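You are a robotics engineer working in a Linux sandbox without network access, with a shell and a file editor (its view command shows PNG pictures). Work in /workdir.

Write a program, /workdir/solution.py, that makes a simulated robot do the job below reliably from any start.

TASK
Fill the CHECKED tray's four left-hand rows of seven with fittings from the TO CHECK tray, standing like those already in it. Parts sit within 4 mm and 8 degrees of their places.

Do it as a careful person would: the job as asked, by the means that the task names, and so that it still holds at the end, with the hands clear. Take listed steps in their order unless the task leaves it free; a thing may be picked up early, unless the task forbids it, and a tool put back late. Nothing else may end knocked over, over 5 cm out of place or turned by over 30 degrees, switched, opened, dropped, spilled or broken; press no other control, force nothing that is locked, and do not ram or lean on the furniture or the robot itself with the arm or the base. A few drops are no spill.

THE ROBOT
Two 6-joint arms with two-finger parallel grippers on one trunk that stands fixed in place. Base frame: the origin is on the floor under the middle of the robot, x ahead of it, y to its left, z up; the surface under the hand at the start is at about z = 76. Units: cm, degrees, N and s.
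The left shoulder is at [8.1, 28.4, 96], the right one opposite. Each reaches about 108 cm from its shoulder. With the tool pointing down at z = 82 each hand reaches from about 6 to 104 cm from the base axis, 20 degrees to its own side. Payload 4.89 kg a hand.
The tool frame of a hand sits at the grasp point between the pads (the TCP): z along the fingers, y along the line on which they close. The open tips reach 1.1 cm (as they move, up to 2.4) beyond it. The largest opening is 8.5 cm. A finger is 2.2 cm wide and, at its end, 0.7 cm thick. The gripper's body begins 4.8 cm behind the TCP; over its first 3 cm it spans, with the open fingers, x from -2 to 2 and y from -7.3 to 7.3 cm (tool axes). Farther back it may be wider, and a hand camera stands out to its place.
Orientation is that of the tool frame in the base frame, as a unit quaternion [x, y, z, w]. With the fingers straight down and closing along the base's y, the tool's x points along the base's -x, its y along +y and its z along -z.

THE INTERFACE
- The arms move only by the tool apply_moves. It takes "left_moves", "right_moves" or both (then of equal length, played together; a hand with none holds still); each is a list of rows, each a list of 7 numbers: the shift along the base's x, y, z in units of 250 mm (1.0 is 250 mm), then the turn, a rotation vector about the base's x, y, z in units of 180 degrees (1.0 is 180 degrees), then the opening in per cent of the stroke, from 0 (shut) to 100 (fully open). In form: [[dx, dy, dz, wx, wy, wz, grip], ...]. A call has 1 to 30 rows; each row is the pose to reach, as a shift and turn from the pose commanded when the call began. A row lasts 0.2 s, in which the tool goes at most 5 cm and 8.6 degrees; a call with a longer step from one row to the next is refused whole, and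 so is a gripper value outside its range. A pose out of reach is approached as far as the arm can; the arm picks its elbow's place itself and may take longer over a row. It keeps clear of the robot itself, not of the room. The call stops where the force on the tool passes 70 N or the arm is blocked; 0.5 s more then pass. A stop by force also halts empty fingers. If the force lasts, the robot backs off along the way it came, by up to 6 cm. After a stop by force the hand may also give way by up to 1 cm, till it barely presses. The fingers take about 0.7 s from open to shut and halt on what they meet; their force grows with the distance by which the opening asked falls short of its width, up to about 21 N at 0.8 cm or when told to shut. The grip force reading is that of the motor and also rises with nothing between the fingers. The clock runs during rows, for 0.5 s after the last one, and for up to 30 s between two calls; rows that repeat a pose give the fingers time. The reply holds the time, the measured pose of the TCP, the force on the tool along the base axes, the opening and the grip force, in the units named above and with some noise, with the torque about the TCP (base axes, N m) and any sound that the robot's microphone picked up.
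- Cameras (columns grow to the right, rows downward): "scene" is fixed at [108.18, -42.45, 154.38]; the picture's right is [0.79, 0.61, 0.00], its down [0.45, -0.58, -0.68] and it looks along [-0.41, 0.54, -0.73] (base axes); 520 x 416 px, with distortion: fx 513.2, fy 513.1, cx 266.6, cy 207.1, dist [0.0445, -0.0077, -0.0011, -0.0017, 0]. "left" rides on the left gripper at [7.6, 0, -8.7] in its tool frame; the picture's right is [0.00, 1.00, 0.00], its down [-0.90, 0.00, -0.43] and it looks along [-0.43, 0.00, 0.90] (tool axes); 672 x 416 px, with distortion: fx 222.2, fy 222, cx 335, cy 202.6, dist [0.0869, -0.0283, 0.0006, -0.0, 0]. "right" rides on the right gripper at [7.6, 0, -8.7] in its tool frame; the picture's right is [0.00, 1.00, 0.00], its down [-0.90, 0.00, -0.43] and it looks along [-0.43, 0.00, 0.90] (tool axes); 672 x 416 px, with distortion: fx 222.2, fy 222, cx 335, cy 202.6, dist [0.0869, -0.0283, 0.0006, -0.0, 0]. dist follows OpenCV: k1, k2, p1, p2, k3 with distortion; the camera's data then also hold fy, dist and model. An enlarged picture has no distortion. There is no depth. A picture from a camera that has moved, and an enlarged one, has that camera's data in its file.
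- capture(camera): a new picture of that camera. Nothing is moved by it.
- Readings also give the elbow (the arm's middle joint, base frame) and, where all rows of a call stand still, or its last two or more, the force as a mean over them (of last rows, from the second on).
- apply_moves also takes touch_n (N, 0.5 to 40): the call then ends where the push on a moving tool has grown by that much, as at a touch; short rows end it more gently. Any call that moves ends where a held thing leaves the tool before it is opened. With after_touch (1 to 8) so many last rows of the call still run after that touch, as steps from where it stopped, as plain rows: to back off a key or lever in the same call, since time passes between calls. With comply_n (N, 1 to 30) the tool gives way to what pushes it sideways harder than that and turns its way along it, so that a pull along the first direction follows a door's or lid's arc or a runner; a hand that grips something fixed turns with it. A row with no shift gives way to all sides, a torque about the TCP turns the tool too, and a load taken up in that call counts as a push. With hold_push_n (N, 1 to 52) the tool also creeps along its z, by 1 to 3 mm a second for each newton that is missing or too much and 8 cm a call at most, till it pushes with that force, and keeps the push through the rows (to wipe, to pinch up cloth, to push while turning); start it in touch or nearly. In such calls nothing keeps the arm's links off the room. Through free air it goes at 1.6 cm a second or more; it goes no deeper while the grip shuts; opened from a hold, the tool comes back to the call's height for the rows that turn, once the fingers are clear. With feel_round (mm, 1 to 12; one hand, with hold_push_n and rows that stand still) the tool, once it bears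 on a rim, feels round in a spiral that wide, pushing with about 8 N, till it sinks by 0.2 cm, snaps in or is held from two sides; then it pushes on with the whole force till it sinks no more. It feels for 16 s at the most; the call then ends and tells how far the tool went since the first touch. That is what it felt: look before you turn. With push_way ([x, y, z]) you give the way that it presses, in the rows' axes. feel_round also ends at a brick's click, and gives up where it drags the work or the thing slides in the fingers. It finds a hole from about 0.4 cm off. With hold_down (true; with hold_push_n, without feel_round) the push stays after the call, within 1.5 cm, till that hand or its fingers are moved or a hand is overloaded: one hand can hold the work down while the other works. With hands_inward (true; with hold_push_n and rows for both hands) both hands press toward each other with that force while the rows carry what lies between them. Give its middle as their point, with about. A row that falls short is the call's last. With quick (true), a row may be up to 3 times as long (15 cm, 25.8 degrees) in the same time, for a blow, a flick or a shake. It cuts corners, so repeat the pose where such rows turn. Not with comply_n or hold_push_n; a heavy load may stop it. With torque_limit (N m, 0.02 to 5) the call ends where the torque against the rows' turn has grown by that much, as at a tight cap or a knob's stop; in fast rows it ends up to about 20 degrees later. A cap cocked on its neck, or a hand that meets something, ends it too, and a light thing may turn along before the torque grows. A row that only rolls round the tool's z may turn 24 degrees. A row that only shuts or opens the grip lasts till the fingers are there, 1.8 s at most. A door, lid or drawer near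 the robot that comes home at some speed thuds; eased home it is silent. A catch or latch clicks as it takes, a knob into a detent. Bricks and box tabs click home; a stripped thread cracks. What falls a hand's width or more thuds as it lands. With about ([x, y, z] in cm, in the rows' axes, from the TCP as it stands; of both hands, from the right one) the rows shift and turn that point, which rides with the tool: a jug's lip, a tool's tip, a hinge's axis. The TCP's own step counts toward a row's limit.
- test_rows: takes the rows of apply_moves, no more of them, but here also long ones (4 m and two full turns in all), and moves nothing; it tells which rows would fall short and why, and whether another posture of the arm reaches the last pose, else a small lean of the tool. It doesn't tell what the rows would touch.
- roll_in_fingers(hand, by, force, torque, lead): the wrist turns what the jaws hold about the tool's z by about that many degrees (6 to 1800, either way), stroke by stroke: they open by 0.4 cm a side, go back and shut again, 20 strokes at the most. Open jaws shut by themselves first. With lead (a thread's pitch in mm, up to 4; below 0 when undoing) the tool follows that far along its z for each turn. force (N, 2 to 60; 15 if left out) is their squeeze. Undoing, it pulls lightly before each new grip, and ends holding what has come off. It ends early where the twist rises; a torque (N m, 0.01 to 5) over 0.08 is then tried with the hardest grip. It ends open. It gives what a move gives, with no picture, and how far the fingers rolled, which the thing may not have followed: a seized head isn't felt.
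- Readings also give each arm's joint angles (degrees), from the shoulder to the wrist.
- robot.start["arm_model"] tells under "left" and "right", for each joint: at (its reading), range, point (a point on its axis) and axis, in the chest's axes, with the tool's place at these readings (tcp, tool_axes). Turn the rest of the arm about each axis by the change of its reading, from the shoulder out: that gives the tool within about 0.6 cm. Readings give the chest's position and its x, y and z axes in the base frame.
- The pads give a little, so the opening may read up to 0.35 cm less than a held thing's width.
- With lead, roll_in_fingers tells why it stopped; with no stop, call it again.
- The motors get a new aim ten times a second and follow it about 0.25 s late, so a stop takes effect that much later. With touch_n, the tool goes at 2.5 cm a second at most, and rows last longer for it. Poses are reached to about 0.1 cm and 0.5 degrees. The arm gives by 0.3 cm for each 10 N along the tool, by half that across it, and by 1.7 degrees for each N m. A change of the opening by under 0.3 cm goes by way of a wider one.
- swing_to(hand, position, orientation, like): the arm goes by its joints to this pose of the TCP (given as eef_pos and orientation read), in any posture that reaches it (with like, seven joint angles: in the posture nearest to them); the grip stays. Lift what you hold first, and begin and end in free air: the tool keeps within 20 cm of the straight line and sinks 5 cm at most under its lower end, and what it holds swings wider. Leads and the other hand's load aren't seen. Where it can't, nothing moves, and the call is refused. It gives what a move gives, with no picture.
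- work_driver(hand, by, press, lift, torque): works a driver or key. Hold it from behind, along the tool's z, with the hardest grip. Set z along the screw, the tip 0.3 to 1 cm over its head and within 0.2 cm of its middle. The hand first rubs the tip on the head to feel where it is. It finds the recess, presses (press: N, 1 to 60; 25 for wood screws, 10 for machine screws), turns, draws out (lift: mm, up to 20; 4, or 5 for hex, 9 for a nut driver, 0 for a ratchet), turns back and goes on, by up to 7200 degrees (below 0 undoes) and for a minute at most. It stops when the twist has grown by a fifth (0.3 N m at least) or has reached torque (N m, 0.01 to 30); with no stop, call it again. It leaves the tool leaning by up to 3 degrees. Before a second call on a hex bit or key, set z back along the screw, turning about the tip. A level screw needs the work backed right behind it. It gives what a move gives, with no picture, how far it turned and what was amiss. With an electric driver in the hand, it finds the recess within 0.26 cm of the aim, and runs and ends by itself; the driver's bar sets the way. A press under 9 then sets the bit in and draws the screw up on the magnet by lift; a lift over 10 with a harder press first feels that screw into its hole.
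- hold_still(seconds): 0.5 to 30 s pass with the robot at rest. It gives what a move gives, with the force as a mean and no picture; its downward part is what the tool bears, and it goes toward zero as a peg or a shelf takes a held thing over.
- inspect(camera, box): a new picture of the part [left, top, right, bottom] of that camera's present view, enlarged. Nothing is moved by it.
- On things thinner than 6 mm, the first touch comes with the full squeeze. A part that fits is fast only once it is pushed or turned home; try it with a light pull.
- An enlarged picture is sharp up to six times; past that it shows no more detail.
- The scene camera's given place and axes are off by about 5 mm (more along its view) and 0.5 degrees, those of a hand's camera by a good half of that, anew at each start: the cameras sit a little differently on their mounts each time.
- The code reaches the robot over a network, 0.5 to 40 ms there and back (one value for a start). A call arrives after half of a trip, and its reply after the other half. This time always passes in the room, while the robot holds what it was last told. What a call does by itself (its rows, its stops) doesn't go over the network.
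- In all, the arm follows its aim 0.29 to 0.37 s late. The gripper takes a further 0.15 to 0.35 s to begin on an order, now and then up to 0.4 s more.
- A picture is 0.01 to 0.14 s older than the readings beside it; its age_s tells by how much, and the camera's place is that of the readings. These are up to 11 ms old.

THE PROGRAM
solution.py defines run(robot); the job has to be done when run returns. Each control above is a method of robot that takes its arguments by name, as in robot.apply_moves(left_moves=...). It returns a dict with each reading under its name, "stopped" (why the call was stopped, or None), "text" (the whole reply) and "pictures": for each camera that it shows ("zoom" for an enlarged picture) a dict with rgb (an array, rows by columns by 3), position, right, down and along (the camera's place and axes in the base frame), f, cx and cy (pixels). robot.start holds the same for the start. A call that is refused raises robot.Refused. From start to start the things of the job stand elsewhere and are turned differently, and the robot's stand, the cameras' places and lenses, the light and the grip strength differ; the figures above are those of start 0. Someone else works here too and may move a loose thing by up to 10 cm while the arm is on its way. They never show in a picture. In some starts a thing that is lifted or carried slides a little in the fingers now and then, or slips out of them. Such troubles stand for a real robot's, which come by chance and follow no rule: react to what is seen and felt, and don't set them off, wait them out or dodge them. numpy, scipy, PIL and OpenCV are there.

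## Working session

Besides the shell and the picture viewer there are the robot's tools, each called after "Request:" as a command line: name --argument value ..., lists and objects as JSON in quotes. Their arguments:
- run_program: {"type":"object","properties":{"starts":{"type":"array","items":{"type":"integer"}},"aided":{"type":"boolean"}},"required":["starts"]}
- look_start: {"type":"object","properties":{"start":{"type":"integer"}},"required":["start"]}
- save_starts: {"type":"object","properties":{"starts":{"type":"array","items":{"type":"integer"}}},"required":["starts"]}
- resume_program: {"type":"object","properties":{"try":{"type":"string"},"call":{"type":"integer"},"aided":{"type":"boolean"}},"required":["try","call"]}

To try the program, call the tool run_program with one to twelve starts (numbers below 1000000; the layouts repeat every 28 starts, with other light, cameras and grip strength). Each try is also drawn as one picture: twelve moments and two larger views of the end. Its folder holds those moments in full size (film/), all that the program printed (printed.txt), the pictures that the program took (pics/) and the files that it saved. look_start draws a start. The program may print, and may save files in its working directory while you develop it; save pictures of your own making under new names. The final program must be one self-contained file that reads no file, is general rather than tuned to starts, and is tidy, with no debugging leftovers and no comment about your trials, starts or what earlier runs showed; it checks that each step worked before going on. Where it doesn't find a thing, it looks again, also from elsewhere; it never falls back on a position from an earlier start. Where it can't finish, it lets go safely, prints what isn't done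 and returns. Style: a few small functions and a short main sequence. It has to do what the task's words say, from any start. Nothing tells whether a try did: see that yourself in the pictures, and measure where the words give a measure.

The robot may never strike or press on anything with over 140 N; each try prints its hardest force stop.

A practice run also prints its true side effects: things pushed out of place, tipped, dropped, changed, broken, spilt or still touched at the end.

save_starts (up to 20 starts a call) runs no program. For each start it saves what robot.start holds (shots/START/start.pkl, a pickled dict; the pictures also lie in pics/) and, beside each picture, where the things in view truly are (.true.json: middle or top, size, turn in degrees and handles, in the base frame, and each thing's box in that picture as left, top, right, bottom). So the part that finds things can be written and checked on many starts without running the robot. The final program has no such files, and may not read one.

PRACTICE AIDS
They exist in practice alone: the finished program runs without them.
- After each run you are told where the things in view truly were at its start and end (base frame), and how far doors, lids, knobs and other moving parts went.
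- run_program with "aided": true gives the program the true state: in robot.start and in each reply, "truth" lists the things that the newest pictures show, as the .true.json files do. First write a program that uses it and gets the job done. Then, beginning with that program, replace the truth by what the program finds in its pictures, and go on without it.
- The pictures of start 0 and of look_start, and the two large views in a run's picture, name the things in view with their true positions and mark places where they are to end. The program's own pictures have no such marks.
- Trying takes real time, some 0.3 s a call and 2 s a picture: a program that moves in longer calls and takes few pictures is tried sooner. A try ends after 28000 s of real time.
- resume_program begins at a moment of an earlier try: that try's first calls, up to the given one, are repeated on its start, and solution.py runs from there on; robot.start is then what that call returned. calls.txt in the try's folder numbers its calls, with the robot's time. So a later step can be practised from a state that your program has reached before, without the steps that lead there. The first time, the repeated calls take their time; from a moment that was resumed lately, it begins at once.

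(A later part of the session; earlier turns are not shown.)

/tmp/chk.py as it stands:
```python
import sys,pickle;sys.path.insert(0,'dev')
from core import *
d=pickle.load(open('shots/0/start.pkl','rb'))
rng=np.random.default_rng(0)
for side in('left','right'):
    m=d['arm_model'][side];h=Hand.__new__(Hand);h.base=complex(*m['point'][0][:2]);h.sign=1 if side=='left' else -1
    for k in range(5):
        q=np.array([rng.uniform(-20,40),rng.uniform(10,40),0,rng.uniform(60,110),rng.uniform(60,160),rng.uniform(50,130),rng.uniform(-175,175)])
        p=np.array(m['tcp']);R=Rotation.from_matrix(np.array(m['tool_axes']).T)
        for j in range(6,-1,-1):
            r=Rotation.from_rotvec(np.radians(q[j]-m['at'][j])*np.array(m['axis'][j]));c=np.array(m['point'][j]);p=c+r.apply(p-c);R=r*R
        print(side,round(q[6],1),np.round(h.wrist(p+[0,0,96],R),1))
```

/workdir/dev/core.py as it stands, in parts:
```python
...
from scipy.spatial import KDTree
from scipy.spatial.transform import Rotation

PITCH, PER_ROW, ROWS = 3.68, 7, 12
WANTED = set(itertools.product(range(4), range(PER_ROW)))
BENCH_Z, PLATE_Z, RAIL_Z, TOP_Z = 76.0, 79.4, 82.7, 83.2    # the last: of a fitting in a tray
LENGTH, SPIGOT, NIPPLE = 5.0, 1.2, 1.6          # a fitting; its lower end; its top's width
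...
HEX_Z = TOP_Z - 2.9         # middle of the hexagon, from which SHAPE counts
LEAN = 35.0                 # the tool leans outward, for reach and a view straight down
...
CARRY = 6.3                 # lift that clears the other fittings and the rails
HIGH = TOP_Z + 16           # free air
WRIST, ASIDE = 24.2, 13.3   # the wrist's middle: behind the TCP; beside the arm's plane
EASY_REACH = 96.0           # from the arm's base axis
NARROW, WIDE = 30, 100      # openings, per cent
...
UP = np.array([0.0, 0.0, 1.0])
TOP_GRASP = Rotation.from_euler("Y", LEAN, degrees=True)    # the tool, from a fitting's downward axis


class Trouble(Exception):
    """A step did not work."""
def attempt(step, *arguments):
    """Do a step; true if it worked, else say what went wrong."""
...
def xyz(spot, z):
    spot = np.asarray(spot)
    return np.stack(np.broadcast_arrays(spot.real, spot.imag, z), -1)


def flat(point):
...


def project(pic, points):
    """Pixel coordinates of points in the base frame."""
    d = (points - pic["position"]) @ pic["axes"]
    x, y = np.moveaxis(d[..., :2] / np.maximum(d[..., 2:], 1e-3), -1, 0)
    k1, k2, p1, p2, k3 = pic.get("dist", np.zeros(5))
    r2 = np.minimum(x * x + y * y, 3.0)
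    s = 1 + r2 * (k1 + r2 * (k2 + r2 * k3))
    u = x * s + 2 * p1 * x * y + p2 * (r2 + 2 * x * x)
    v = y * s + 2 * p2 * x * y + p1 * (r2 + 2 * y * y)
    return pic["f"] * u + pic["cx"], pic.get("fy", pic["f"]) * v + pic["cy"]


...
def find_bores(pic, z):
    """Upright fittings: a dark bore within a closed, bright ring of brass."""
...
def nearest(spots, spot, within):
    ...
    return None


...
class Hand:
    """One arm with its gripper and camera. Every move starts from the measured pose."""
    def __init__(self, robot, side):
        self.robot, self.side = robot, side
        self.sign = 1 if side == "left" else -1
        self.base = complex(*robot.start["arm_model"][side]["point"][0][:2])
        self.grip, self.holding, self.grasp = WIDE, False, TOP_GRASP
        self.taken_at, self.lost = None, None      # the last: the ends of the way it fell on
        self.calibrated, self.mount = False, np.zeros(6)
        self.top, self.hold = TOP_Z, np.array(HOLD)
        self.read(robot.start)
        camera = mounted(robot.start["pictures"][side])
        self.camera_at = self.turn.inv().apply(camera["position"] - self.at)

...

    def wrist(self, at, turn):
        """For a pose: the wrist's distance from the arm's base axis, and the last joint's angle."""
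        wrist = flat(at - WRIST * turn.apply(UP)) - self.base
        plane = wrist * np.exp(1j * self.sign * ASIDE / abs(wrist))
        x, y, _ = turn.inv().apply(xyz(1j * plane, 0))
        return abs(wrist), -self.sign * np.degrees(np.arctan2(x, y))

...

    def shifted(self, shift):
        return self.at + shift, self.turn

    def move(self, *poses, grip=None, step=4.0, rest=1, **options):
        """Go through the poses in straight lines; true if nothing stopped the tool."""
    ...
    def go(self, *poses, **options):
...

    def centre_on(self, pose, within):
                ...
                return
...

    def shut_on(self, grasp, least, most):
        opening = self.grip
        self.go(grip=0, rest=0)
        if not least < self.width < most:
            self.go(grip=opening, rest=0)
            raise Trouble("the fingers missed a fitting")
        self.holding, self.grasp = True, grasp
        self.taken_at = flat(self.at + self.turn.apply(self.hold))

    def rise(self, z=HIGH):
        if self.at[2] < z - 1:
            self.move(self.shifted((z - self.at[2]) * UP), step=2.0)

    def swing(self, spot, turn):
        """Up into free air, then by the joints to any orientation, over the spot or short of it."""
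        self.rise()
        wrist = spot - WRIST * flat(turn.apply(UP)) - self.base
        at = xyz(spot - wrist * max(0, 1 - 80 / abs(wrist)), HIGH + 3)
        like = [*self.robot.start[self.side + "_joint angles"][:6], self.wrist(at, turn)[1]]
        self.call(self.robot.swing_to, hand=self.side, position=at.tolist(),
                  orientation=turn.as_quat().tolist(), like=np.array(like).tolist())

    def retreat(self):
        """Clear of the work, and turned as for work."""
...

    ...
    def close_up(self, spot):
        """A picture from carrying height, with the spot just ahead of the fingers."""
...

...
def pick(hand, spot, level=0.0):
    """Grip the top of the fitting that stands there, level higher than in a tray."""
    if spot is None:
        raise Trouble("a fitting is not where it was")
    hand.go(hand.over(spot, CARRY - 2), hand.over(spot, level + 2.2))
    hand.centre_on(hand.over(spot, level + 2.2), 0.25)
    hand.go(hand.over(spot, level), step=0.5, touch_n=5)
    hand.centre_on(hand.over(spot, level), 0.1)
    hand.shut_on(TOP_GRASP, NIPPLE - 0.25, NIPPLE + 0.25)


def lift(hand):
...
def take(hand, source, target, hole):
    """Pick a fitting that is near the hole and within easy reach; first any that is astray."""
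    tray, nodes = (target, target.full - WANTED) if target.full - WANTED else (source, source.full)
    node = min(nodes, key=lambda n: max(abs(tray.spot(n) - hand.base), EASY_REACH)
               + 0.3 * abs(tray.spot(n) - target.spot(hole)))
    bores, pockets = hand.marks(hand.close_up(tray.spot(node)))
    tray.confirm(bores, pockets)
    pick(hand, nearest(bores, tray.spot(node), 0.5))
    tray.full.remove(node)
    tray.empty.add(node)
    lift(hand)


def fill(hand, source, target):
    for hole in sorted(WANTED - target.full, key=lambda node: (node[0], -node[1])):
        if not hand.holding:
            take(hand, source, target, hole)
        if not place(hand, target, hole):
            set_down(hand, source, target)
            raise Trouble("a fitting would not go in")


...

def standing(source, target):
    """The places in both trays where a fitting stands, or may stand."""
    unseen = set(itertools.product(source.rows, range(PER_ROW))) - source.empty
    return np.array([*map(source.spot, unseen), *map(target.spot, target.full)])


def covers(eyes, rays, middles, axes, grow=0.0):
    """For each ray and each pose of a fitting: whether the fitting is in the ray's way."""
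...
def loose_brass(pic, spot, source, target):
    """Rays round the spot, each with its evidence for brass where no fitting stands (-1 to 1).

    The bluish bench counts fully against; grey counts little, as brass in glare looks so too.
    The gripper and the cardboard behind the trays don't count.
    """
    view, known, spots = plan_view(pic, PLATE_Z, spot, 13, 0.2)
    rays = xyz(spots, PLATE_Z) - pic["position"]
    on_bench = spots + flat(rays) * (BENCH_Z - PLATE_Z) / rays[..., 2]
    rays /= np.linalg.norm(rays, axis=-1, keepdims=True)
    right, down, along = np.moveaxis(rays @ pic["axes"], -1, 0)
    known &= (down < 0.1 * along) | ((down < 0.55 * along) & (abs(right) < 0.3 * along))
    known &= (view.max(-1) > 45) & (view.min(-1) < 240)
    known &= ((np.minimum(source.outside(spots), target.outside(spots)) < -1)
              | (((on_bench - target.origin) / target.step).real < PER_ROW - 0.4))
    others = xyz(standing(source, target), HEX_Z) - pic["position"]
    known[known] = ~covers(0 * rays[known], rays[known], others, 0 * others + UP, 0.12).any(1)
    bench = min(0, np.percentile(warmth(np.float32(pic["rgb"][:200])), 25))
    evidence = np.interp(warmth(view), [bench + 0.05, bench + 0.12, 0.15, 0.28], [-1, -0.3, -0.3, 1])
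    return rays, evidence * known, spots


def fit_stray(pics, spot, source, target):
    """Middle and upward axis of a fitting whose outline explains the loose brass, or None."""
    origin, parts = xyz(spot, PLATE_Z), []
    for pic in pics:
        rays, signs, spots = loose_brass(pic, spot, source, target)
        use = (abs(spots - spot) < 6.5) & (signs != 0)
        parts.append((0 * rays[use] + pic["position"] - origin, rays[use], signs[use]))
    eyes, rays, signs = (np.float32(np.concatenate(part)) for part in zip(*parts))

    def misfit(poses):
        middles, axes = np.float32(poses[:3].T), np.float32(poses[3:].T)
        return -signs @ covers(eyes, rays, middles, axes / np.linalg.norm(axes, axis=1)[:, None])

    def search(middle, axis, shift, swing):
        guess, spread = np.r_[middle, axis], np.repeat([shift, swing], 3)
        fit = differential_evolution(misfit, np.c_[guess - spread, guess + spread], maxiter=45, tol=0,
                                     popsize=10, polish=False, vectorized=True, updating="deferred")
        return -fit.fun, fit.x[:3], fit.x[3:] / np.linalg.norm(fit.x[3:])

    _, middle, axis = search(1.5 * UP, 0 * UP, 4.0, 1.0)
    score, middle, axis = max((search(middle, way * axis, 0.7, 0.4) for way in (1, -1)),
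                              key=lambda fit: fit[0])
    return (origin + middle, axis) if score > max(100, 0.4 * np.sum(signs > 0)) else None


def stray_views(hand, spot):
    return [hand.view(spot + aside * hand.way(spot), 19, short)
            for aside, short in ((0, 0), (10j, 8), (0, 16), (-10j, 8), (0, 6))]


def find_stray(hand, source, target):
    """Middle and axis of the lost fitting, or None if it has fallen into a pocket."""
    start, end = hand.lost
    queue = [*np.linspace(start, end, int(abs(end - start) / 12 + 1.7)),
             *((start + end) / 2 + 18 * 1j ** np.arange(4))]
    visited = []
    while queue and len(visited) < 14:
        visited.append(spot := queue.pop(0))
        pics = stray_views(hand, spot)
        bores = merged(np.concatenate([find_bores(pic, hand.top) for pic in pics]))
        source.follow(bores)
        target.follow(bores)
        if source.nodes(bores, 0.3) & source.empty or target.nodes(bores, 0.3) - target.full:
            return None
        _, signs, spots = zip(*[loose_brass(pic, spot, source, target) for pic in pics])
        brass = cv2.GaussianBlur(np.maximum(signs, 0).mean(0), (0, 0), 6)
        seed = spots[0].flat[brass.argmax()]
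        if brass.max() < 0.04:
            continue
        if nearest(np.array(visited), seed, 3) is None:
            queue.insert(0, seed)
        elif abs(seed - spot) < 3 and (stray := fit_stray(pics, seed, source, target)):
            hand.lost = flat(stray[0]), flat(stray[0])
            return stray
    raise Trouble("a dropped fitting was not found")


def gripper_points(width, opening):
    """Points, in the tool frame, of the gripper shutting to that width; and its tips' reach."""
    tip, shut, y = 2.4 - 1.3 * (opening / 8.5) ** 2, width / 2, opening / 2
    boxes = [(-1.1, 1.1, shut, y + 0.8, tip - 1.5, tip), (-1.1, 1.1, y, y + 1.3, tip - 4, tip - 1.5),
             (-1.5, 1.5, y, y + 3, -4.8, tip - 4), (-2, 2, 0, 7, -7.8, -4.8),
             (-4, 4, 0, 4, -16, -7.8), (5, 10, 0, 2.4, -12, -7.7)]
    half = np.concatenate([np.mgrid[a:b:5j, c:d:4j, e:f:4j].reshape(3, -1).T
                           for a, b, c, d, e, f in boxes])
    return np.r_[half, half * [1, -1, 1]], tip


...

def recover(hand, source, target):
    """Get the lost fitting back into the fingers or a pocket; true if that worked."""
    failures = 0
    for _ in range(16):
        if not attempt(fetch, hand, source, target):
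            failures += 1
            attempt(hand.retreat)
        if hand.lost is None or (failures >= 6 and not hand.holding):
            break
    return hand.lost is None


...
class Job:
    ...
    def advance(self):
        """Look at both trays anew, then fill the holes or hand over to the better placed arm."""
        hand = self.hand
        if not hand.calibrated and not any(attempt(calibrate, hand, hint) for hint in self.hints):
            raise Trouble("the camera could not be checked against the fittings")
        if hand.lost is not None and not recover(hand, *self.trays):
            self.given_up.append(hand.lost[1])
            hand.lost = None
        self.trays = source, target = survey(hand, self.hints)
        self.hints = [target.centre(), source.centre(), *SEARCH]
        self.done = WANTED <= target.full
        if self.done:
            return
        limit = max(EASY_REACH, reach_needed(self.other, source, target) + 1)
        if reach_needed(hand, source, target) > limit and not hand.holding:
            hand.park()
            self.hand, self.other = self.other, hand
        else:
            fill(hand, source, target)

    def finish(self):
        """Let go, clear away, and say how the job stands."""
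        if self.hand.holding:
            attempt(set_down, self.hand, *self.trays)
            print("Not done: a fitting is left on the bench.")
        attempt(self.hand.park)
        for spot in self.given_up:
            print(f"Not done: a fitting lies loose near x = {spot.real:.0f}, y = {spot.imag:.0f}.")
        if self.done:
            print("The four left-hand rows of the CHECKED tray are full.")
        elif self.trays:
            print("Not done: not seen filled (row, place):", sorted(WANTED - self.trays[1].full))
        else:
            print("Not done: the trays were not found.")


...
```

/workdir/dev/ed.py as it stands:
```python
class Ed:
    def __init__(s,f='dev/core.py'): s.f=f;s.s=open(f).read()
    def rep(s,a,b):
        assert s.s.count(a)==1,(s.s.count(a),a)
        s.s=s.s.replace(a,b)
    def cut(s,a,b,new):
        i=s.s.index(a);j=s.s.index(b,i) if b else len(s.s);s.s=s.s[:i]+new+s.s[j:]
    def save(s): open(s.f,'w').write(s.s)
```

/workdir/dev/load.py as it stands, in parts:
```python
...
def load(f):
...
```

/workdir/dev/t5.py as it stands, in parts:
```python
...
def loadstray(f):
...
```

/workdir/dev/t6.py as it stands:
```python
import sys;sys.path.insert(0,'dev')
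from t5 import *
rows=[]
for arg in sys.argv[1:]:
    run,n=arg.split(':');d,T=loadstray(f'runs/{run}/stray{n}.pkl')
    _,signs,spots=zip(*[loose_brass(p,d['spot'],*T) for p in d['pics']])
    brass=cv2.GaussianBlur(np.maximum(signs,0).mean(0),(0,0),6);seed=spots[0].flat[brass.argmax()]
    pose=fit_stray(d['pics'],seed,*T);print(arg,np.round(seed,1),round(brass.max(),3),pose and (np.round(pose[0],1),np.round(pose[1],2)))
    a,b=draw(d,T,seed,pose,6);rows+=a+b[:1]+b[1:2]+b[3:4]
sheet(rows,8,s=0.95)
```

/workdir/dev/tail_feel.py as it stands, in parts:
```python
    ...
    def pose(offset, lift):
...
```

View /workdir/view/a.png

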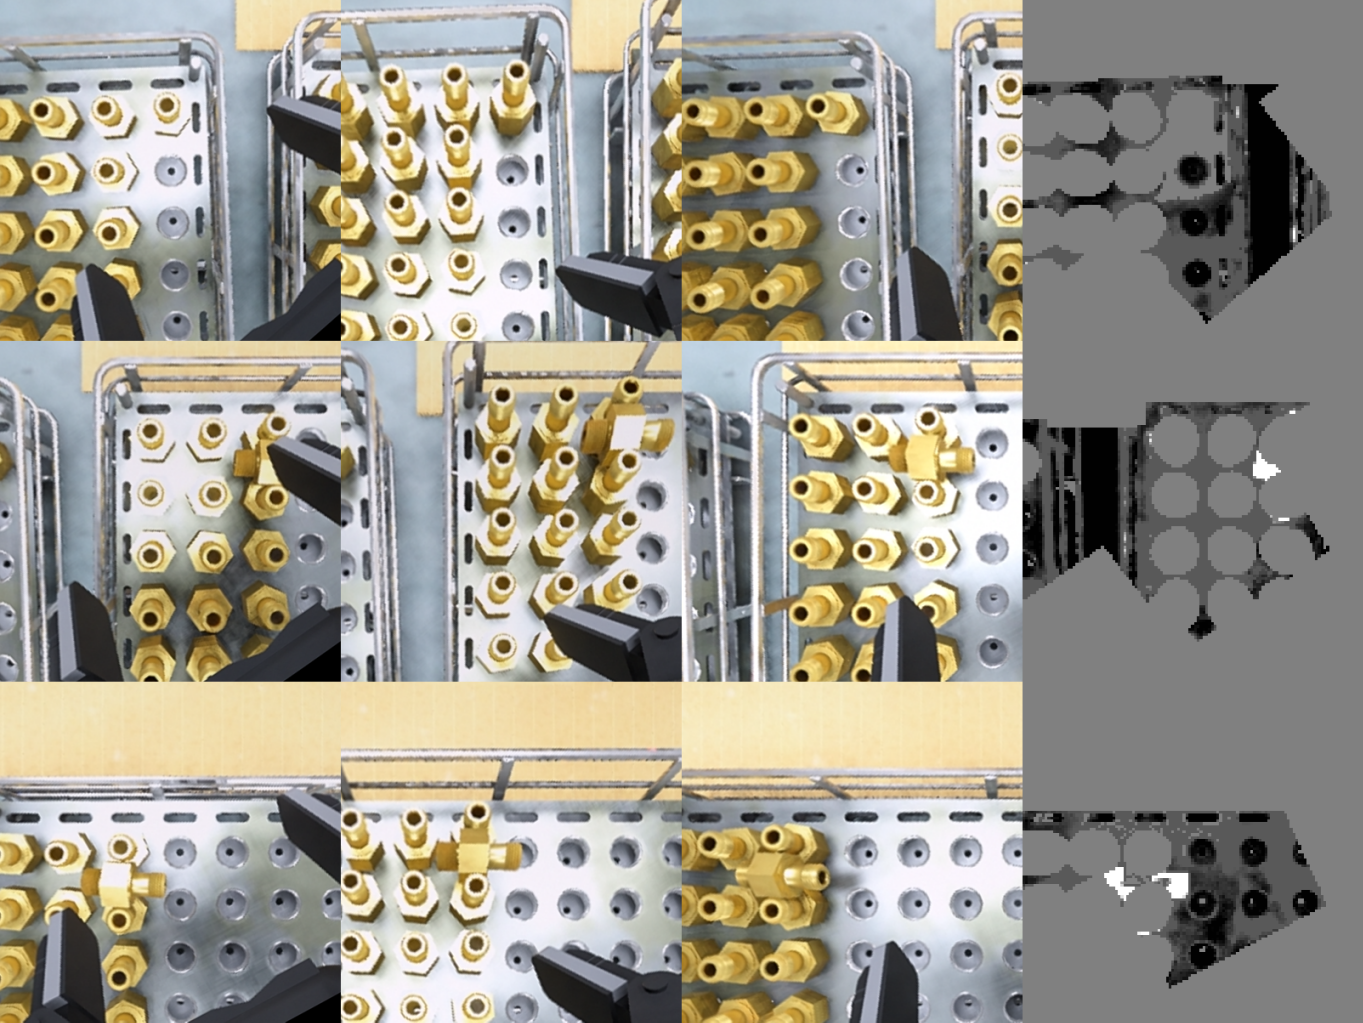

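```bash
cd /workdir; cp dev/core.py dev/v016.py; cat > /tmp/e4.py <<'E'
import sys;sys.path.insert(0,'dev')
from ed import Ed
e=Ed()
e.rep('''HIGH = TOP_Z + 16           # free air
WRIST, ASIDE = 24.2, 13.3   # the wrist's middle: behind the TCP; beside the arm's plane
''','''CLEAR = TOP_Z + 7.5         # height of the TCP that clears them with any grip
HIGH = TOP_Z + 16           # free air
WRIST, ASIDE, LINK = 24.2, 13.3, 10.0   # the wrist: behind the TCP; off the arm's plane; its link
''')
e.rep('''TOP_GRASP = Rotation.from_euler("Y", LEAN, degrees=True)    # the tool, from a fitting's downward axis
''','')
e.rep('''def project(pic''','''def unit(vectors):
    return vectors / np.linalg.norm(vectors, axis=-1, keepdims=True)


def project(pic''')
e.rep('''        self.grip, self.holding, self.grasp = WIDE, False, TOP_GRASP
        self.taken_at, self.lost = None, None      # the last: the ends of the way it fell on
''','''        self.shoulder = xyz(self.base, robot.start["chest position"][2])
        self.grip, self.holding, self.tried = WIDE, False, np.zeros(0, complex)
        self.axis, self.taken_at = None, None       # of the held fitting; the first in the tool frame
        self.lost = None                            # the ends of the way on which a fitting fell
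''')
e.cut('    def wrist(self, at, turn):','    def shifted(','''    def posture(self, at, turn):
        """For poses: the length from shoulder to forearm's end, and the last joint's angle."""
        wrist = at - WRIST * turn.apply(UP) - self.shoulder
        normal = xyz(1j * np.exp(1j * (np.angle(flat(wrist)) + self.sign * ASIDE / abs(flat(wrist)))), 0)
        forearm = wrist + self.sign * ASIDE * normal - LINK * unit(np.cross(turn.apply(UP), normal))
        roll = -self.sign * np.angle(1j * np.conj(flat(turn.inv().apply(normal))), deg=True)
        return np.linalg.norm(forearm, axis=-1), roll

    def reaches(self, at, turn):
        """Whether the arm gets there without folding up, stretching or rolling to its stop."""
        stretch, roll = self.posture(at, turn)
        return (stretch > 30) & (stretch < 81) & (abs(roll) < 165)

    def choose(self, tray, nodes, cost):
        """The cheapest node among those that were tried least often."""
        node = min(nodes, key=lambda n: (np.sum(abs(self.tried - tray.spot(n)) < 1), cost(n)))
        self.tried = np.r_[self.tried, tray.spot(node)]
        return node

''')
e.rep('self.wrist(at, turn)[1]','self.posture(at, turn)[1]')
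e.rep('def shut_on(self, grasp, least, most):','def shut_on(self, axis, least, most):')
e.rep('self.holding, self.grasp = True, grasp','self.holding, self.axis = True, self.turn.inv().apply(axis)')
e.rep('hand.shut_on(TOP_GRASP,','hand.shut_on(UP,')
e.rep('''    node = min(nodes, key=lambda n: max(abs(tray.spot(n) - hand.base), EASY_REACH)
               + 0.3 * abs(tray.spot(n) - target.spot(hole)))
''','''    node = hand.choose(tray, nodes, lambda n: max(abs(tray.spot(n) - hand.base), EASY_REACH)
                       + 0.3 * abs(tray.spot(n) - target.spot(hole)))
''')
e.rep('''    for hole in sorted(WANTED - target.full, key=lambda node: (node[0], -node[1])):
''','''    while WANTED - target.full:
        hole = hand.choose(target, WANTED - target.full, lambda node: (node[0], -node[1]))
''')
e.rep('''            set_down(hand, source, target)
            raise''','''            set_down(hand, target)
            raise''')
e.rep('''    rays /= np.linalg.norm(rays, axis=-1, keepdims=True)
''','''    rays = unit(rays)
''')
e.cut('def fit_stray(','def stray_views(','''def loose_bores(pics, origin, source, target):
    """Eyes and rays, from the origin, of the bores that belong to no standing fitting."""
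    eyes, rays = np.zeros((2, 0, 3))
    for pic in pics:
        bores = find_bores(pic, TOP_Z)
        bores = bores[abs(bores[:, None] - standing(source, target)).min(1) > 0.7]
        rays = np.r_[rays, unit(xyz(bores, TOP_Z) - pic["position"])]
        eyes = np.r_[eyes, np.tile(pic["position"] - origin, (len(bores), 1))]
    return eyes, rays


def fit_stray(pics, spot, source, target):
    """Middle and upward axis of a fitting that explains the loose brass and bores, or None."""
    origin, parts = xyz(spot, PLATE_Z), []
    for pic in pics:
        rays, signs, spots = loose_brass(pic, spot, source, target)
        use = (abs(spots - spot) < 6.5) & (signs != 0)
        parts.append((0 * rays[use] + pic["position"] - origin, rays[use], signs[use]))
    eyes, rays, signs = (np.float32(np.concatenate(part)) for part in zip(*parts))
    bore_eyes, bore_rays = loose_bores(pics, origin, source, target)

    def misfit(poses):
        middles, axes = np.float32(poses[:3].T), np.float32(unit(poses[3:].T))
        ends = middles + np.multiply.outer([SHAPE[0][0], SHAPE[-1][1]], axes)
        miss = np.sum(np.cross(ends[:, :, None] - bore_eyes, bore_rays) ** 2, -1).min(0)
        return -signs @ covers(eyes, rays, middles, axes) - np.sum(25 / (1 + miss / 0.1), -1)

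    def search(middle, axis, shift, swing):
        guess, spread = np.r_[middle, axis], np.repeat([shift, swing], 3)
        fit = minimise(misfit, np.c_[guess - spread, guess + spread], 10, 45)
        return -fit.fun, fit.x[:3], unit(fit.x[3:])

    _, middle, axis = search(1.5 * UP, 0 * UP, 4.0, 1.0)
    score, middle, axis = max((search(middle, way * axis, 0.7, 0.4) for way in (1, -1)),
                              key=lambda fit: fit[0])
    return (origin + middle, axis) if score > max(100, 0.4 * np.sum(signs > 0)) else None


''')
e.rep('def standing(source','''def minimise(cost, bounds, size, rounds):
    return differential_evolution(cost, bounds, popsize=size, maxiter=rounds, tol=0, polish=False,
                                  vectorized=True, updating="deferred")


def standing(source''')
e.cut('''        if nearest(np.array(visited), seed, 3) is None:''','''    raise Trouble("a dropped fitting was not found")''','''        stray = fit_stray(pics, seed, source, target)
        if stray and abs(flat(stray[0]) - spot) < 3:
            hand.lost = flat(stray[0]), flat(stray[0])
            return stray
        if stray or nearest(np.array(visited), seed, 3) is None:
            queue.insert(0, flat(stray[0]) if stray else seed)
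''')
e.cut('def gripper_points(','def recover(','''def tip_reach(width):
    return 2.4 - 1.3 * (width / 8.5) ** 2


def clearance(at, turns, width, opening, source, target):
    """For grippers that shut from opening to width: the least room to rails, fittings and floor."""
    tip, y = tip_reach(width), opening / 2
    boxes = [(-1.1, 1.1, width / 2, y + 0.75, tip - 1.5, tip), (-1.1, 1.1, y, y + 1.3, tip - 4, tip - 1.5),
             (-1.5, 1.5, y, y + 3, -4.8, tip - 4), (-2, 2, 0, 7, -7.8, -4.8),
             (-4, 4, 0, 4, -16, -7.8), (5, 10, 0, 2.4, -12, -7.7)]
    corners = np.array([np.broadcast_arrays(*box, y)[:6] for box in boxes]).T[..., None]
    grid = np.mgrid[0:1:5j, 0:1:3j, 0:1:3j].reshape(3, 1, -1)
    half = (corners[:, ::2] * (1 - grid) + corners[:, 1::2] * grid).reshape(len(y), 3, -1)
    points = at[:, None] + (turns.as_matrix() @ np.c_[half, half * [[1], [-1], [1]]]).swapaxes(1, 2)
    spots, z = flat(points), points[..., 2]
    gap = KDTree(xyz(standing(source, target), 0)).query(xyz(spots, 0), distance_upper_bound=3)[0]
    outside = np.minimum(source.outside(spots), target.outside(spots))
    things = [(gap - 0.8, z - TOP_Z), (gap - 1.45, z - HEX_Z - 1), (abs(outside) - 0.3, z - RAIL_Z),
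              (outside - 0.3, 3 * (z - PLATE_Z)), (3 * (z - BENCH_Z),) * 2]
    return np.max(things, axis=1).min((0, 2))


def contacts(local):
    """Where the two pads meet points given from the finger tips, in the tool's axes."""
    x, y, z = np.moveaxis(local, -1, 0)
    off_pad = 9.0 * ((abs(x) > 1.1) | (z > 0))
    weights = [softmax((side * y - off_pad) / 0.08, axis=1) for side in (1, -1)]
    return [np.sum(weight[..., None] * local, 1) for weight in weights]


def plan_grasp(hand, middle, axis, source, target):
    """The firmest and roomiest grip on a stray, if possible one in which it can be stood up."""
    rings = [xyz(radius * np.exp(2j * np.pi * np.arange(16) / 16), z)
             for start, end, radius in SHAPE for z in np.linspace(start, end, 6)]
    surface = Rotation.align_vectors([axis], [UP])[0].apply(np.concatenate(rings))

    def grips(guesses):
        lean_x, lean_y, roll, aside, deep, spare = guesses
        turns = (Rotation.from_rotvec(xyz(lean_x + 1j * lean_y, 0))
                 * Rotation.from_rotvec(np.pi * xyz(np.exp(0.5j * roll), 0)))
        one, two = contacts(surface @ turns.as_matrix() - xyz(aside, deep)[:, None])
        width = np.maximum(one[:, 1] - two[:, 1] + 0.1, 0.1)
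        at = middle + turns.apply(np.c_[aside, (one + two)[:, 1] / 2, deep - tip_reach(width)])
        tool, opening = turns.apply(UP), width + 2 * spare
        on_pad = np.min([np.minimum(1.1 - abs(c[:, 0]), -c[:, 2]) for c in (one, two)], 0)
        askew = np.linalg.norm((one - two)[:, ::2], axis=1) / width
        room = np.minimum(clearance(at, turns, width, opening, source, target), spare - 0.15)
        possible = (hand.reaches(xyz(flat(at - 3 * tool), CLEAR), turns) & (tool[:, 2] < -0.55)
                    & (opening < 8.4) & (width > NIPPLE - 0.2))
        score = (np.tanh(2 * room) + np.tanh(3 * on_pad) - askew - 5 * ~possible
                 + 0.4 * np.clip(-tool @ axis / 0.76, -1, 1) ** 5 - 0.1 * np.hypot(aside, deep - 0.8)
                 - 0.3 * turns.apply([0, 1, 0])[:, 2] ** 2)
        return score, at, turns, opening

    bounds = [(-1, 1), (-1, 1), (-np.pi, np.pi), (-3, 3), (-2.5, 3), (0.3, 1)]
    fits = [minimise(lambda guesses: -grips(guesses)[0], bounds, 15, 50).x for _ in range(4)]
    score, at, turns, opening = grips(np.transpose(fits))
    best = score.argmax()
    if score[best] < -0.5:
        raise Trouble("a dropped fitting lies where the fingers cannot get at it")
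    return at[best], turns[int(best)], opening[best]


def grab(hand, axis, at, turn, opening):
    near = at - 3 * turn.apply(UP)
    hand.swing(flat(near), turn)
    hand.go((xyz(flat(near), CLEAR), turn), grip=opening / 0.085)
    hand.go((near, turn), step=0.5, touch_n=5)
    hand.centre_on((near, turn), 0.1)
    hand.move((at, turn), step=0.3, touch_n=4)
    hand.shut_on(axis, NIPPLE - 0.3, opening)
    hand.move(hand.shifted(3 * UP), step=0.4, rest=0, touch_n=12)


def set_down(hand, target):
    """Put the held fitting before the tray: upright if the grip allows, else lying along its rail."""
    spot, ahead = target.spot((3, -3.6)), target.step / PITCH
    turns = Rotation.random(300000)
    tool = turns.apply(UP)
    turns = turns[(tool[:, 2] < -0.75) & ((flat(tool) / ahead).real > -0.1)]
    axes, above = turns.apply(hand.axis), xyz(spot, CLEAR)
    rolling = abs(hand.posture(above, turns)[1] - hand.posture(hand.at, hand.turn)[1])
    cost = (np.minimum(6 * np.arccos(axes[:, 2]), 1 + np.arccos(abs((flat(axes) / ahead).imag)))
            + rolling / 500 + turns.apply(UP)[:, 2] + 9 * ((rolling > 165) | ~hand.reaches(above, turns)))
    turn = turns[int(cost.argmin())]
    if abs(flat(hand.at) - spot) > 6:
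        hand.rise(CLEAR)
    hand.go((xyz(spot, hand.at[2]), turn))
    if hand.move((xyz(spot, BENCH_Z + 1.5), turn), step=0.6, rest=0, touch_n=3):
        raise Trouble("there is no bench to put a fitting on")
    hand.go(grip=min(WIDE, (hand.width + 1.5) / 0.085))
    hand.lost = spot, spot
    hand.retreat()


def fetch(hand, source, target):
    """One step toward holding the lost fitting like one from a tray."""
    if hand.holding:
        return set_down(hand, target)
    stray = find_stray(hand, source, target)
    if stray is None:
        hand.lost = None
        return
    middle, axis = stray
    spot, level = flat(middle), BENCH_Z + LENGTH - TOP_Z
    if abs(axis[2]) > 0.95 and middle[2] < BENCH_Z + 2.5 and min(source.outside(spot), target.outside(spot)) > 6:
        pick(hand, nearest(find_bores(hand.close_up(spot), hand.top + level), spot, 1.0), level)
        hand.lost = None
        lift(hand)
    else:
        grab(hand, axis, *plan_grasp(hand, middle, axis, source, target))


''')
e.rep('from scipy.spatial.transform import Rotation\n','from scipy.spatial.transform import Rotation\nfrom scipy.special import softmax\n')
e.rep('attempt(set_down, self.hand, *self.trays)','attempt(set_down, self.hand, self.trays[1])')
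e.rep('''        if hand.lost is not None and not recover(hand, *self.trays):
            self.given_up.append(hand.lost[1])
            hand.lost = None
''','''        if hand.lost is not None:
            if not recover(hand, *self.trays):
                self.given_up.append(hand.lost[1])
                hand.lost = None
            elif hand.holding:
                fill(hand, *self.trays)
''')
e.rep('if self.at[2] < z - 1:','if self.at[2] < z - 0.3:')
e.save()
E
python3 /tmp/e4.py; python3 - <<'E'
import pickle
d=pickle.load(open('/workdir/shots/0/start.pkl','rb'));print(list(d))
E
sed -i 's/h.wrist(p+\[0,0,96\],R)/h.posture(p+[0,0,96],R)/; s/h.sign=1 if side==.left. else -1/&;h.shoulder=xyz(h.base,96)/; s/print(side,round(q\[6\],1)/print(side,round(q[6],1),round(np.sqrt(42.5**2+39.2**2+2*42.5*39.2*np.cos(np.radians(q[3]))),1)/' /tmp/chk.py; python3 /tmp/chk.py
```

```text
['stopped', 'text', 'clock', 'left_eef_pos', 'left_orientation', 'left_force', 'left_torque', 'left_gripper_width', 'left_grasp_force', 'left_joint angles', 'left_elbow', 'right_eef_pos', 'right_orientation', 'right_force', 'right_torque', 'right_gripper_width', 'right_grasp_force', 'right_joint angles', 'right_elbow', 'chest position', 'chest axes', 'pictures', 'arm_model']
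left 144.5 70.0 [ 70.1 144.7]
left -174.0 59.2 [  59.3 -173.9]
left 14.5 54.5 [54.5 14.8]
left 51.5 70.3 [70.3 51.7]
left 52.7 47.0 [47.1 52.9]
right -66.4 68.2 [ 68.3 -66.3]
right -62.3 48.8 [ 48.9 -62.2]
right 43.1 62.8 [62.9 43.3]
right -154.5 52.9 [  53.  -154.4]
right -156.8 61.5 [  61.5 -156.6]
```

```bash
cd /workdir; nproc; cat > dev/t7.py <<'E'
import os;os.environ['OMP_NUM_THREADS']=os.environ['OPENBLAS_NUM_THREADS']='1'
import sys,warnings;sys.path.insert(0,'dev')
from t5 import *
import core
from multiprocessing import Pool
def one(arg):
    run,n=arg.split(':');d,T=loadstray(f'runs/{run}/stray{n}.pkl');out=[]
    h=Hand.__new__(Hand);h.base=d['base'];h.sign=1 if d['side']=='left' else -1;h.shoulder=xyz(h.base,96)
    _,signs,spots=zip(*[loose_brass(p,d['spot'],*T) for p in d['pics']])
    brass=cv2.GaussianBlur(np.maximum(signs,0).mean(0),(0,0),6);seed=spots[0].flat[brass.argmax()]
    for k in range(2):
        t=time.time();pose=fit_stray(d['pics'],seed,*T)
        s=f"{arg[4:]} {pose and np.round(pose[0],1)} {pose and np.round(pose[1],2)} {time.time()-t:.0f}s"
        if pose:
            t=time.time()
            try:
                at,turn,op=plan_grasp(h,*pose,*T);ax=turn.inv().apply(pose[1])
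                tip=turn.inv().apply(pose[0]-at)
                room=clearance(at[None],Rotation.concatenate([turn]),np.array([op-.6]),np.array([op]),*T)[0]
                s+=f" | lean {np.degrees(np.arccos(-turn.apply(UP)[2])):.0f} ax {np.round(ax,2)} mid {np.round(tip,1)} op {op:.1f} room {room:.2f} {time.time()-t:.0f}s"
            except Trouble as e: s+=' | NO'
        out.append(s)
    return '\n'.join(out)
if __name__=='__main__':
    with Pool(4) as p:
        for s in p.imap(one,sys.argv[1:]): print(s,flush=True)
E
python3 dev/t7.py 016_start2:{1,3,4,7,13,18,23,24} 016_start7:{1,5} 016_start20:2 016_start13:2 016_start14:9 016_start16:{3,11} 015_start2:2
```

```text
2
start2:1 [72.6  9.  80.6] [-0.58  0.81  0.11] 10s | lean 38 ax [-0.75 -0.03 -0.66] mid [-1.8  0.   2.7] op 2.9 room 0.35 14s
start2:1 [72.6  9.  80.6] [-0.57  0.81  0.12] 12s | lean 42 ax [-0.69  0.   -0.73] mid [-1.9  0.1  2.6] op 3.0 room 0.33 14s
start2:3 [ 48.3 -10.1  77.2] [ 0.48 -0.88 -0.03] 21s | lean 1 ax [-0.25  0.97  0.02] mid [ 0.  -0.4  1.1] op 7.2 room 1.77 10s
start2:3 [ 48.3 -10.1  77.2] [ 0.48 -0.88 -0.01] 19s | lean 1 ax [0.01 1.   0.02] mid [ 0.  -0.4  1.2] op 7.0 room 1.90 9s
start2:4 [ 47.8 -10.1  77.2] [-0.48  0.88  0.01] 22s | lean 44 ax [-0.72 -0.02 -0.69] mid [-0.5  0.   1.6] op 4.8 room 1.05 10s
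start2:4 [ 47.8 -10.1  77.2] [-0.48  0.88 -0.  ] 18s | lean 54 ax [-0.59 -0.   -0.8 ] mid [-0.4 -0.   1.7] op 4.8 room 1.18 9s
start2:7 [60.3  2.5 77.3] [-0.8   0.6   0.02] 17s | lean 6 ax [-0.62  0.79  0.  ] mid [ 0.9 -0.6  1.4] op 5.7 room 0.52 12s
start2:7 [60.3  2.5 77.4] [-0.8   0.59  0.03] 14s | lean 6 ax [ 0.6  -0.8   0.02] mid [-0.9  0.6  1.4] op 6.2 room 0.55 11s
start2:13 [82.4 -5.  81.6] [-0.47  0.15  0.87] 5s | lean 50 ax [ 0.47  0.17 -0.87] mid [-2.  -0.5  4.3] op 3.6 room 0.63 12s
start2:13 [82.4 -5.  81.4] [-0.47  0.14  0.87] 4s | lean 22 ax [-0.23 -0.45 -0.86] mid [1.3 1.1 4.2] op 3.6 room 0.69 11s
start2:18 [82.4 -4.8 81.5] [-0.45  0.11  0.88] 5s | lean 42 ax [-0.45 -0.42 -0.79] mid [1.9 1.  3.9] op 3.1 room 0.64 12s
start2:18 [82.5 -5.  81.5] [-0.48  0.15  0.87] 4s | lean 25 ax [ 0.02  0.44 -0.9 ] mid [-0.8 -1.1  4.2] op 3.2 room 0.50 12s
start2:23 [75.4 -4.7 81.8] [-0.02 -0.85  0.52] 4s | lean 19 ax [-0.28 -0.66 -0.7 ] mid [1.3 1.  3.4] op 3.8 room 0.33 12s
start2:23 [75.3 -4.7 81.9] [-0.03 -0.99 -0.12] 5s | lean 43 ax [-0.03  1.   -0.04] mid [-1.3 -0.4  2.1] op 6.1 room 0.37 12s
start2:24 [75.2 -4.5 81.3] [ 0.03 -0.88  0.48] 5s | lean 26 ax [-0.33 -0.72 -0.61] mid [1.2 1.  3.3] op 4.3 room 0.21 11s
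start2:24 [75.2 -4.5 81.4] [ 0.08 -0.87  0.49] 5s | lean 35 ax [-0.54 -0.65 -0.54] mid [1.9 1.  3.1] op 3.8 room 0.23 12s
start7:1 [81.3  9.4 81.2] [-0.    0.95  0.3 ] 12s | lean 25 ax [ 0.8  -0.59  0.12] mid [-1.4  0.   3. ] op 3.2 room 0.41 12s
start7:1 [81.2  9.4 81.3] [-0.03  0.94  0.34] 12s | lean 37 ax [-0.82  0.5   0.27] mid [ 1.8 -0.1  2.7] op 2.8 room 0.43 12s
start7:5 [83.9  8.6 80.9] [ 0.97  0.26 -0.04] 12s | lean 35 ax [0.05 0.99 0.13] mid [-1.9 -0.   2.5] op 3.9 room 0.85 11s
start7:5 [83.9  8.6 80.8] [ 0.96  0.26 -0.04] 12s | lean 15 ax [0.18 0.97 0.16] mid [-1.6 -0.   2.9] op 3.8 room 0.88 12s
start20:2 [70.4 19.5 78. ] [0.02 0.39 0.92] 16s | lean 7 ax [ 0.47  0.   -0.88] mid [ 0.3 -0.   1.4] op 4.6 room 0.65 11s
start20:2 [70.4 19.5 77.9] [0.03 0.39 0.92] 14s | lean 8 ax [-0.47 -0.   -0.88] mid [-0.3  0.   1.4] op 4.6 room 0.65 11s
start13:2 [75.8  9.  77.4] [-0.99  0.16  0.02] 16s | lean 3 ax [ 0.12 -0.99 -0.01] mid [0.7 0.4 1.4] op 6.7 room 0.57 11s
start13:2 [75.8  9.  77.4] [-0.99  0.16  0.02] 17s | lean 4 ax [-0.12  0.99  0.01] mid [-0.7 -0.4  1.5] op 6.7 room 0.55 14s
start14:9 [ 91.  -10.3  82.4] [-0.04 -1.    0.07] 4s | lean 54 ax [-0.53  0.   -0.85] mid [ 1.9 -0.   4. ] op 3.4 room 0.82 10s
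start14:9 [ 91.  -10.3  82.4] [-0.05 -1.    0.08] 5s | lean 51 ax [ 0.56  0.   -0.83] mid [-2.  -0.   3.9] op 3.4 room 0.82 10s
start16:3 [75.9 -4.5 82.2] [0.81 0.26 0.53] 6s | lean 22 ax [-0.69  0.07 -0.72] mid [ 2.1 -0.2  4. ] op 2.7 room 0.40 12s
start16:3 [75.9 -4.5 82.3] [0.81 0.26 0.53] 6s | lean 18 ax [ 0.7   0.03 -0.71] mid [-2.4 -0.1  4. ] op 3.0 room 0.40 8s
start16:11 [67.6 -4.  82.4] [0.25 0.96 0.07] 5s | lean 45 ax [ 0.64  0.16 -0.75] mid [1.9 0.1 2.6] op 3.2 room 0.47 11s
start16:11 [67.6 -4.1 82.4] [0.24 0.97 0.09] 5s | lean 26 ax [ 0.11 -0.99 -0.11] mid [-1.5  0.8  2.4] op 5.0 room 0.34 7s
start2:2 [66.2 -1.  82.1] [-0.07  0.06 -1.  ] 10s | lean 57 ax [-0.87 -0.03  0.5 ] mid [-2.1 -0.1  2.7] op 3.6 room 0.59 8s
start2:2 [66.2 -1.  82.3] [-0.04  0.06 -1.  ] 6s | lean 52 ax [-0.82  0.01  0.57] mid [-2.   0.   2.9] op 3.6 room 0.68 6s
```

```bash
cd /workdir; cat > /tmp/e5.py <<'E'
import sys;sys.path.insert(0,'dev')
from ed import Ed
e=Ed()
e.rep('''    score, middle, axis = max((search(middle, way * axis, 0.7, 0.4) for way in (1, -1)),
                              key=lambda fit: fit[0])
''','''    fits = search(middle, axis, 0.7, 0.4), search(middle + 0.4 * axis, -axis, 0.9, 0.4)
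    score, middle, axis = max(fits, key=lambda fit: fit[0])
''')
e.rep('((abs(x) > 1.1) | (z > 0))','((abs(x) > 1.3) | (z > 0.2))')
e.rep('''        room = np.minimum(clearance''','''        oblique = np.sin(2 * np.arcsin(abs(turns.apply([0, 1, 0]) @ axis).clip(0, 1)))
        room = np.minimum(clearance''')
e.rep('np.tanh(3 * on_pad) - askew','1.5 * np.tanh(2 * on_pad) - askew - 0.5 * oblique')
e.save()
E
python3 /tmp/e5.py; sed -i 's/Pool(4)/Pool(2)/' dev/t7.py; python3 dev/t7.py 016_start2:{1,4,7,13,23,24} 016_start7:{1,5} 016_start13:2 016_start14:9 016_start16:{3,11} 015_start2:2;  python3 dev/t6.py 016_start2:{13,18,23} 015_start2:2 016_start14:9 > /dev/null; python3 - <<'E'
import cv2
im=cv2.imread('/workdir/view/a.png');im=im[:,:im.shape[1]*5//8];cv2.imwrite('/workdir/view/a.png',im)
E
```

```text
start2:1 [72.6  9.  80.6] [-0.57  0.81  0.11] 4s | lean 56 ax [-0.47  0.   -0.88] mid [-0.2  0.   1.1] op 4.4 room -0.75 7s
start2:1 [72.6  9.  80.7] [-0.58  0.81  0.11] 3s | lean 42 ax [ 0.67  0.   -0.75] mid [ 0.3 -0.   1.4] op 4.4 room -0.51 7s
start2:4 [ 47.8 -10.1  77.2] [-0.48  0.87 -0.01] 8s | lean 52 ax [-0.62  0.01 -0.78] mid [-0.4 -0.   1.6] op 4.7 room 1.05 5s
start2:4 [ 47.8 -10.1  77.2] [-0.49  0.87 -0.01] 9s | lean 55 ax [-0.58  0.01 -0.82] mid [-0.5 -0.   1.6] op 4.6 room 0.98 7s
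start2:7 [60.3  2.5 77.4] [-0.8   0.59  0.08] 8s | lean 48 ax [ 0.61  0.   -0.79] mid [-0.   0.   1.2] op 4.1 room -2.69 7s
start2:7 [60.3  2.5 77.5] [-0.8   0.59  0.06] 8s | lean 54 ax [ 0.54 -0.   -0.84] mid [ 0.  -0.   1.2] op 4.0 room -3.89 7s
start2:13 [82.4 -4.9 81.5] [-0.46  0.14  0.87] 3s | lean 47 ax [-0.49 -0.   -0.87] mid [1.8 0.  3.9] op 3.0 room 0.25 9s
start2:13 [82.4 -4.9 81.5] [-0.46  0.13  0.88] 3s | lean 52 ax [ 0.51  0.01 -0.86] mid [-2.  -0.   4.1] op 3.5 room 0.37 9s
start2:23 [75.5 -4.7 82. ] [-0.06 -0.99 -0.13] 3s | lean 0 ax [-0.99 -0.    0.13] mid [ 0.1 -0.   1.5] op 4.9 room -0.09 8s
start2:23 [75.3 -4.7 81.9] [-0.03 -0.99 -0.12] 3s | lean 0 ax [-0.99 -0.    0.11] mid [-0.  -0.   1.6] op 4.6 room -0.12 9s
start2:24 [75.1 -4.5 81.4] [ 0.04 -0.89  0.46] 3s | lean 29 ax [-0.57 -0.   -0.82] mid [-0.  -0.   1.3] op 4.5 room -0.62 7s
start2:24 [75.1 -4.5 81.3] [ 0.04 -0.88  0.48] 3s | lean 29 ax [ 0.55 -0.   -0.83] mid [0.  0.  1.2] op 4.5 room -0.62 8s
start7:1 [81.3  9.4 81.2] [0.   0.96 0.29] 8s | lean 33 ax [-0. -1. -0.] mid [-0.2  0.4  1.1] op 6.3 room -0.56 8s
start7:1 [81.2  9.4 81.3] [-0.01  0.95  0.33] 7s | lean 15 ax [ 0.03 -1.   -0.06] mid [0.6 0.4 1.1] op 6.5 room -0.23 8s
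start7:5 [83.9  8.6 80.8] [ 0.97  0.26 -0.03] 8s | lean 18 ax [0.19 0.98 0.09] mid [-0.1 -0.4  1. ] op 6.0 room 0.25 7s
start7:5 [83.9  8.6 80.7] [ 0.96  0.26 -0.04] 7s | lean 18 ax [-0.19 -0.98  0.1 ] mid [0.  0.4 1.1] op 6.0 room 0.24 8s
start13:2 [75.8  9.  77.4] [-0.99  0.15  0.05] 9s | lean 1 ax [-0.11  0.99 -0.04] mid [-0.9 -0.4  1.3] op 6.6 room 0.58 8s
start13:2 [75.8  9.  77.4] [-0.99  0.17 -0.  ] 9s | lean 6 ax [ 0.12 -0.99  0.02] mid [0.3 0.4 1.2] op 6.3 room 0.38 7s
start14:9 [ 91.  -10.3  82.4] [-0.04 -1.    0.07] 3s | lean 51 ax [ 0.58  0.   -0.82] mid [-1.9 -0.   3.7] op 3.2 room 0.59 6s
start14:9 [ 91.  -10.3  82.5] [-0.05 -1.    0.08] 3s | lean 55 ax [-0.51 -0.   -0.86] mid [1.7 0.  3.8] op 3.0 room 0.52 6s
start16:3 [75.9 -4.5 82.3] [0.81 0.26 0.53] 4s | lean 42 ax [-0.85  0.01 -0.53] mid [ 2.2 -0.   3. ] op 2.4 room 0.26 7s
start16:3 [75.9 -4.5 82.3] [0.81 0.26 0.53] 3s | lean 20 ax [-0.63  0.   -0.77] mid [-0.2 -0.   1.2] op 4.8 room -0.63 8s
start16:11 [67.6 -4.1 82.4] [0.23 0.97 0.08] 3s | lean 45 ax [-0.65  0.   -0.76] mid [0.  0.  1.3] op 4.9 room -0.66 7s
start16:11 [67.6 -4.1 82.4] [0.23 0.97 0.1 ] 3s | lean 1 ax [-0.22  0.97 -0.08] mid [ 0.1 -0.4  0.9] op 6.1 room -0.06 6s
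start2:2 [66.2 -1.  82.4] [-0.04  0.06 -1.  ] 7s | lean 5 ax [ 0. -0.  1.] mid [ 0.7 -0.   3.7] op 3.2 room 0.58 7s
start2:2 [66.2 -1.  82.3] [-0.04  0.07 -1.  ] 7s | lean 5 ax [0.   0.01 1.  ] mid [-0.7  0.   3.7] op 3.7 room 0.51 7s
```

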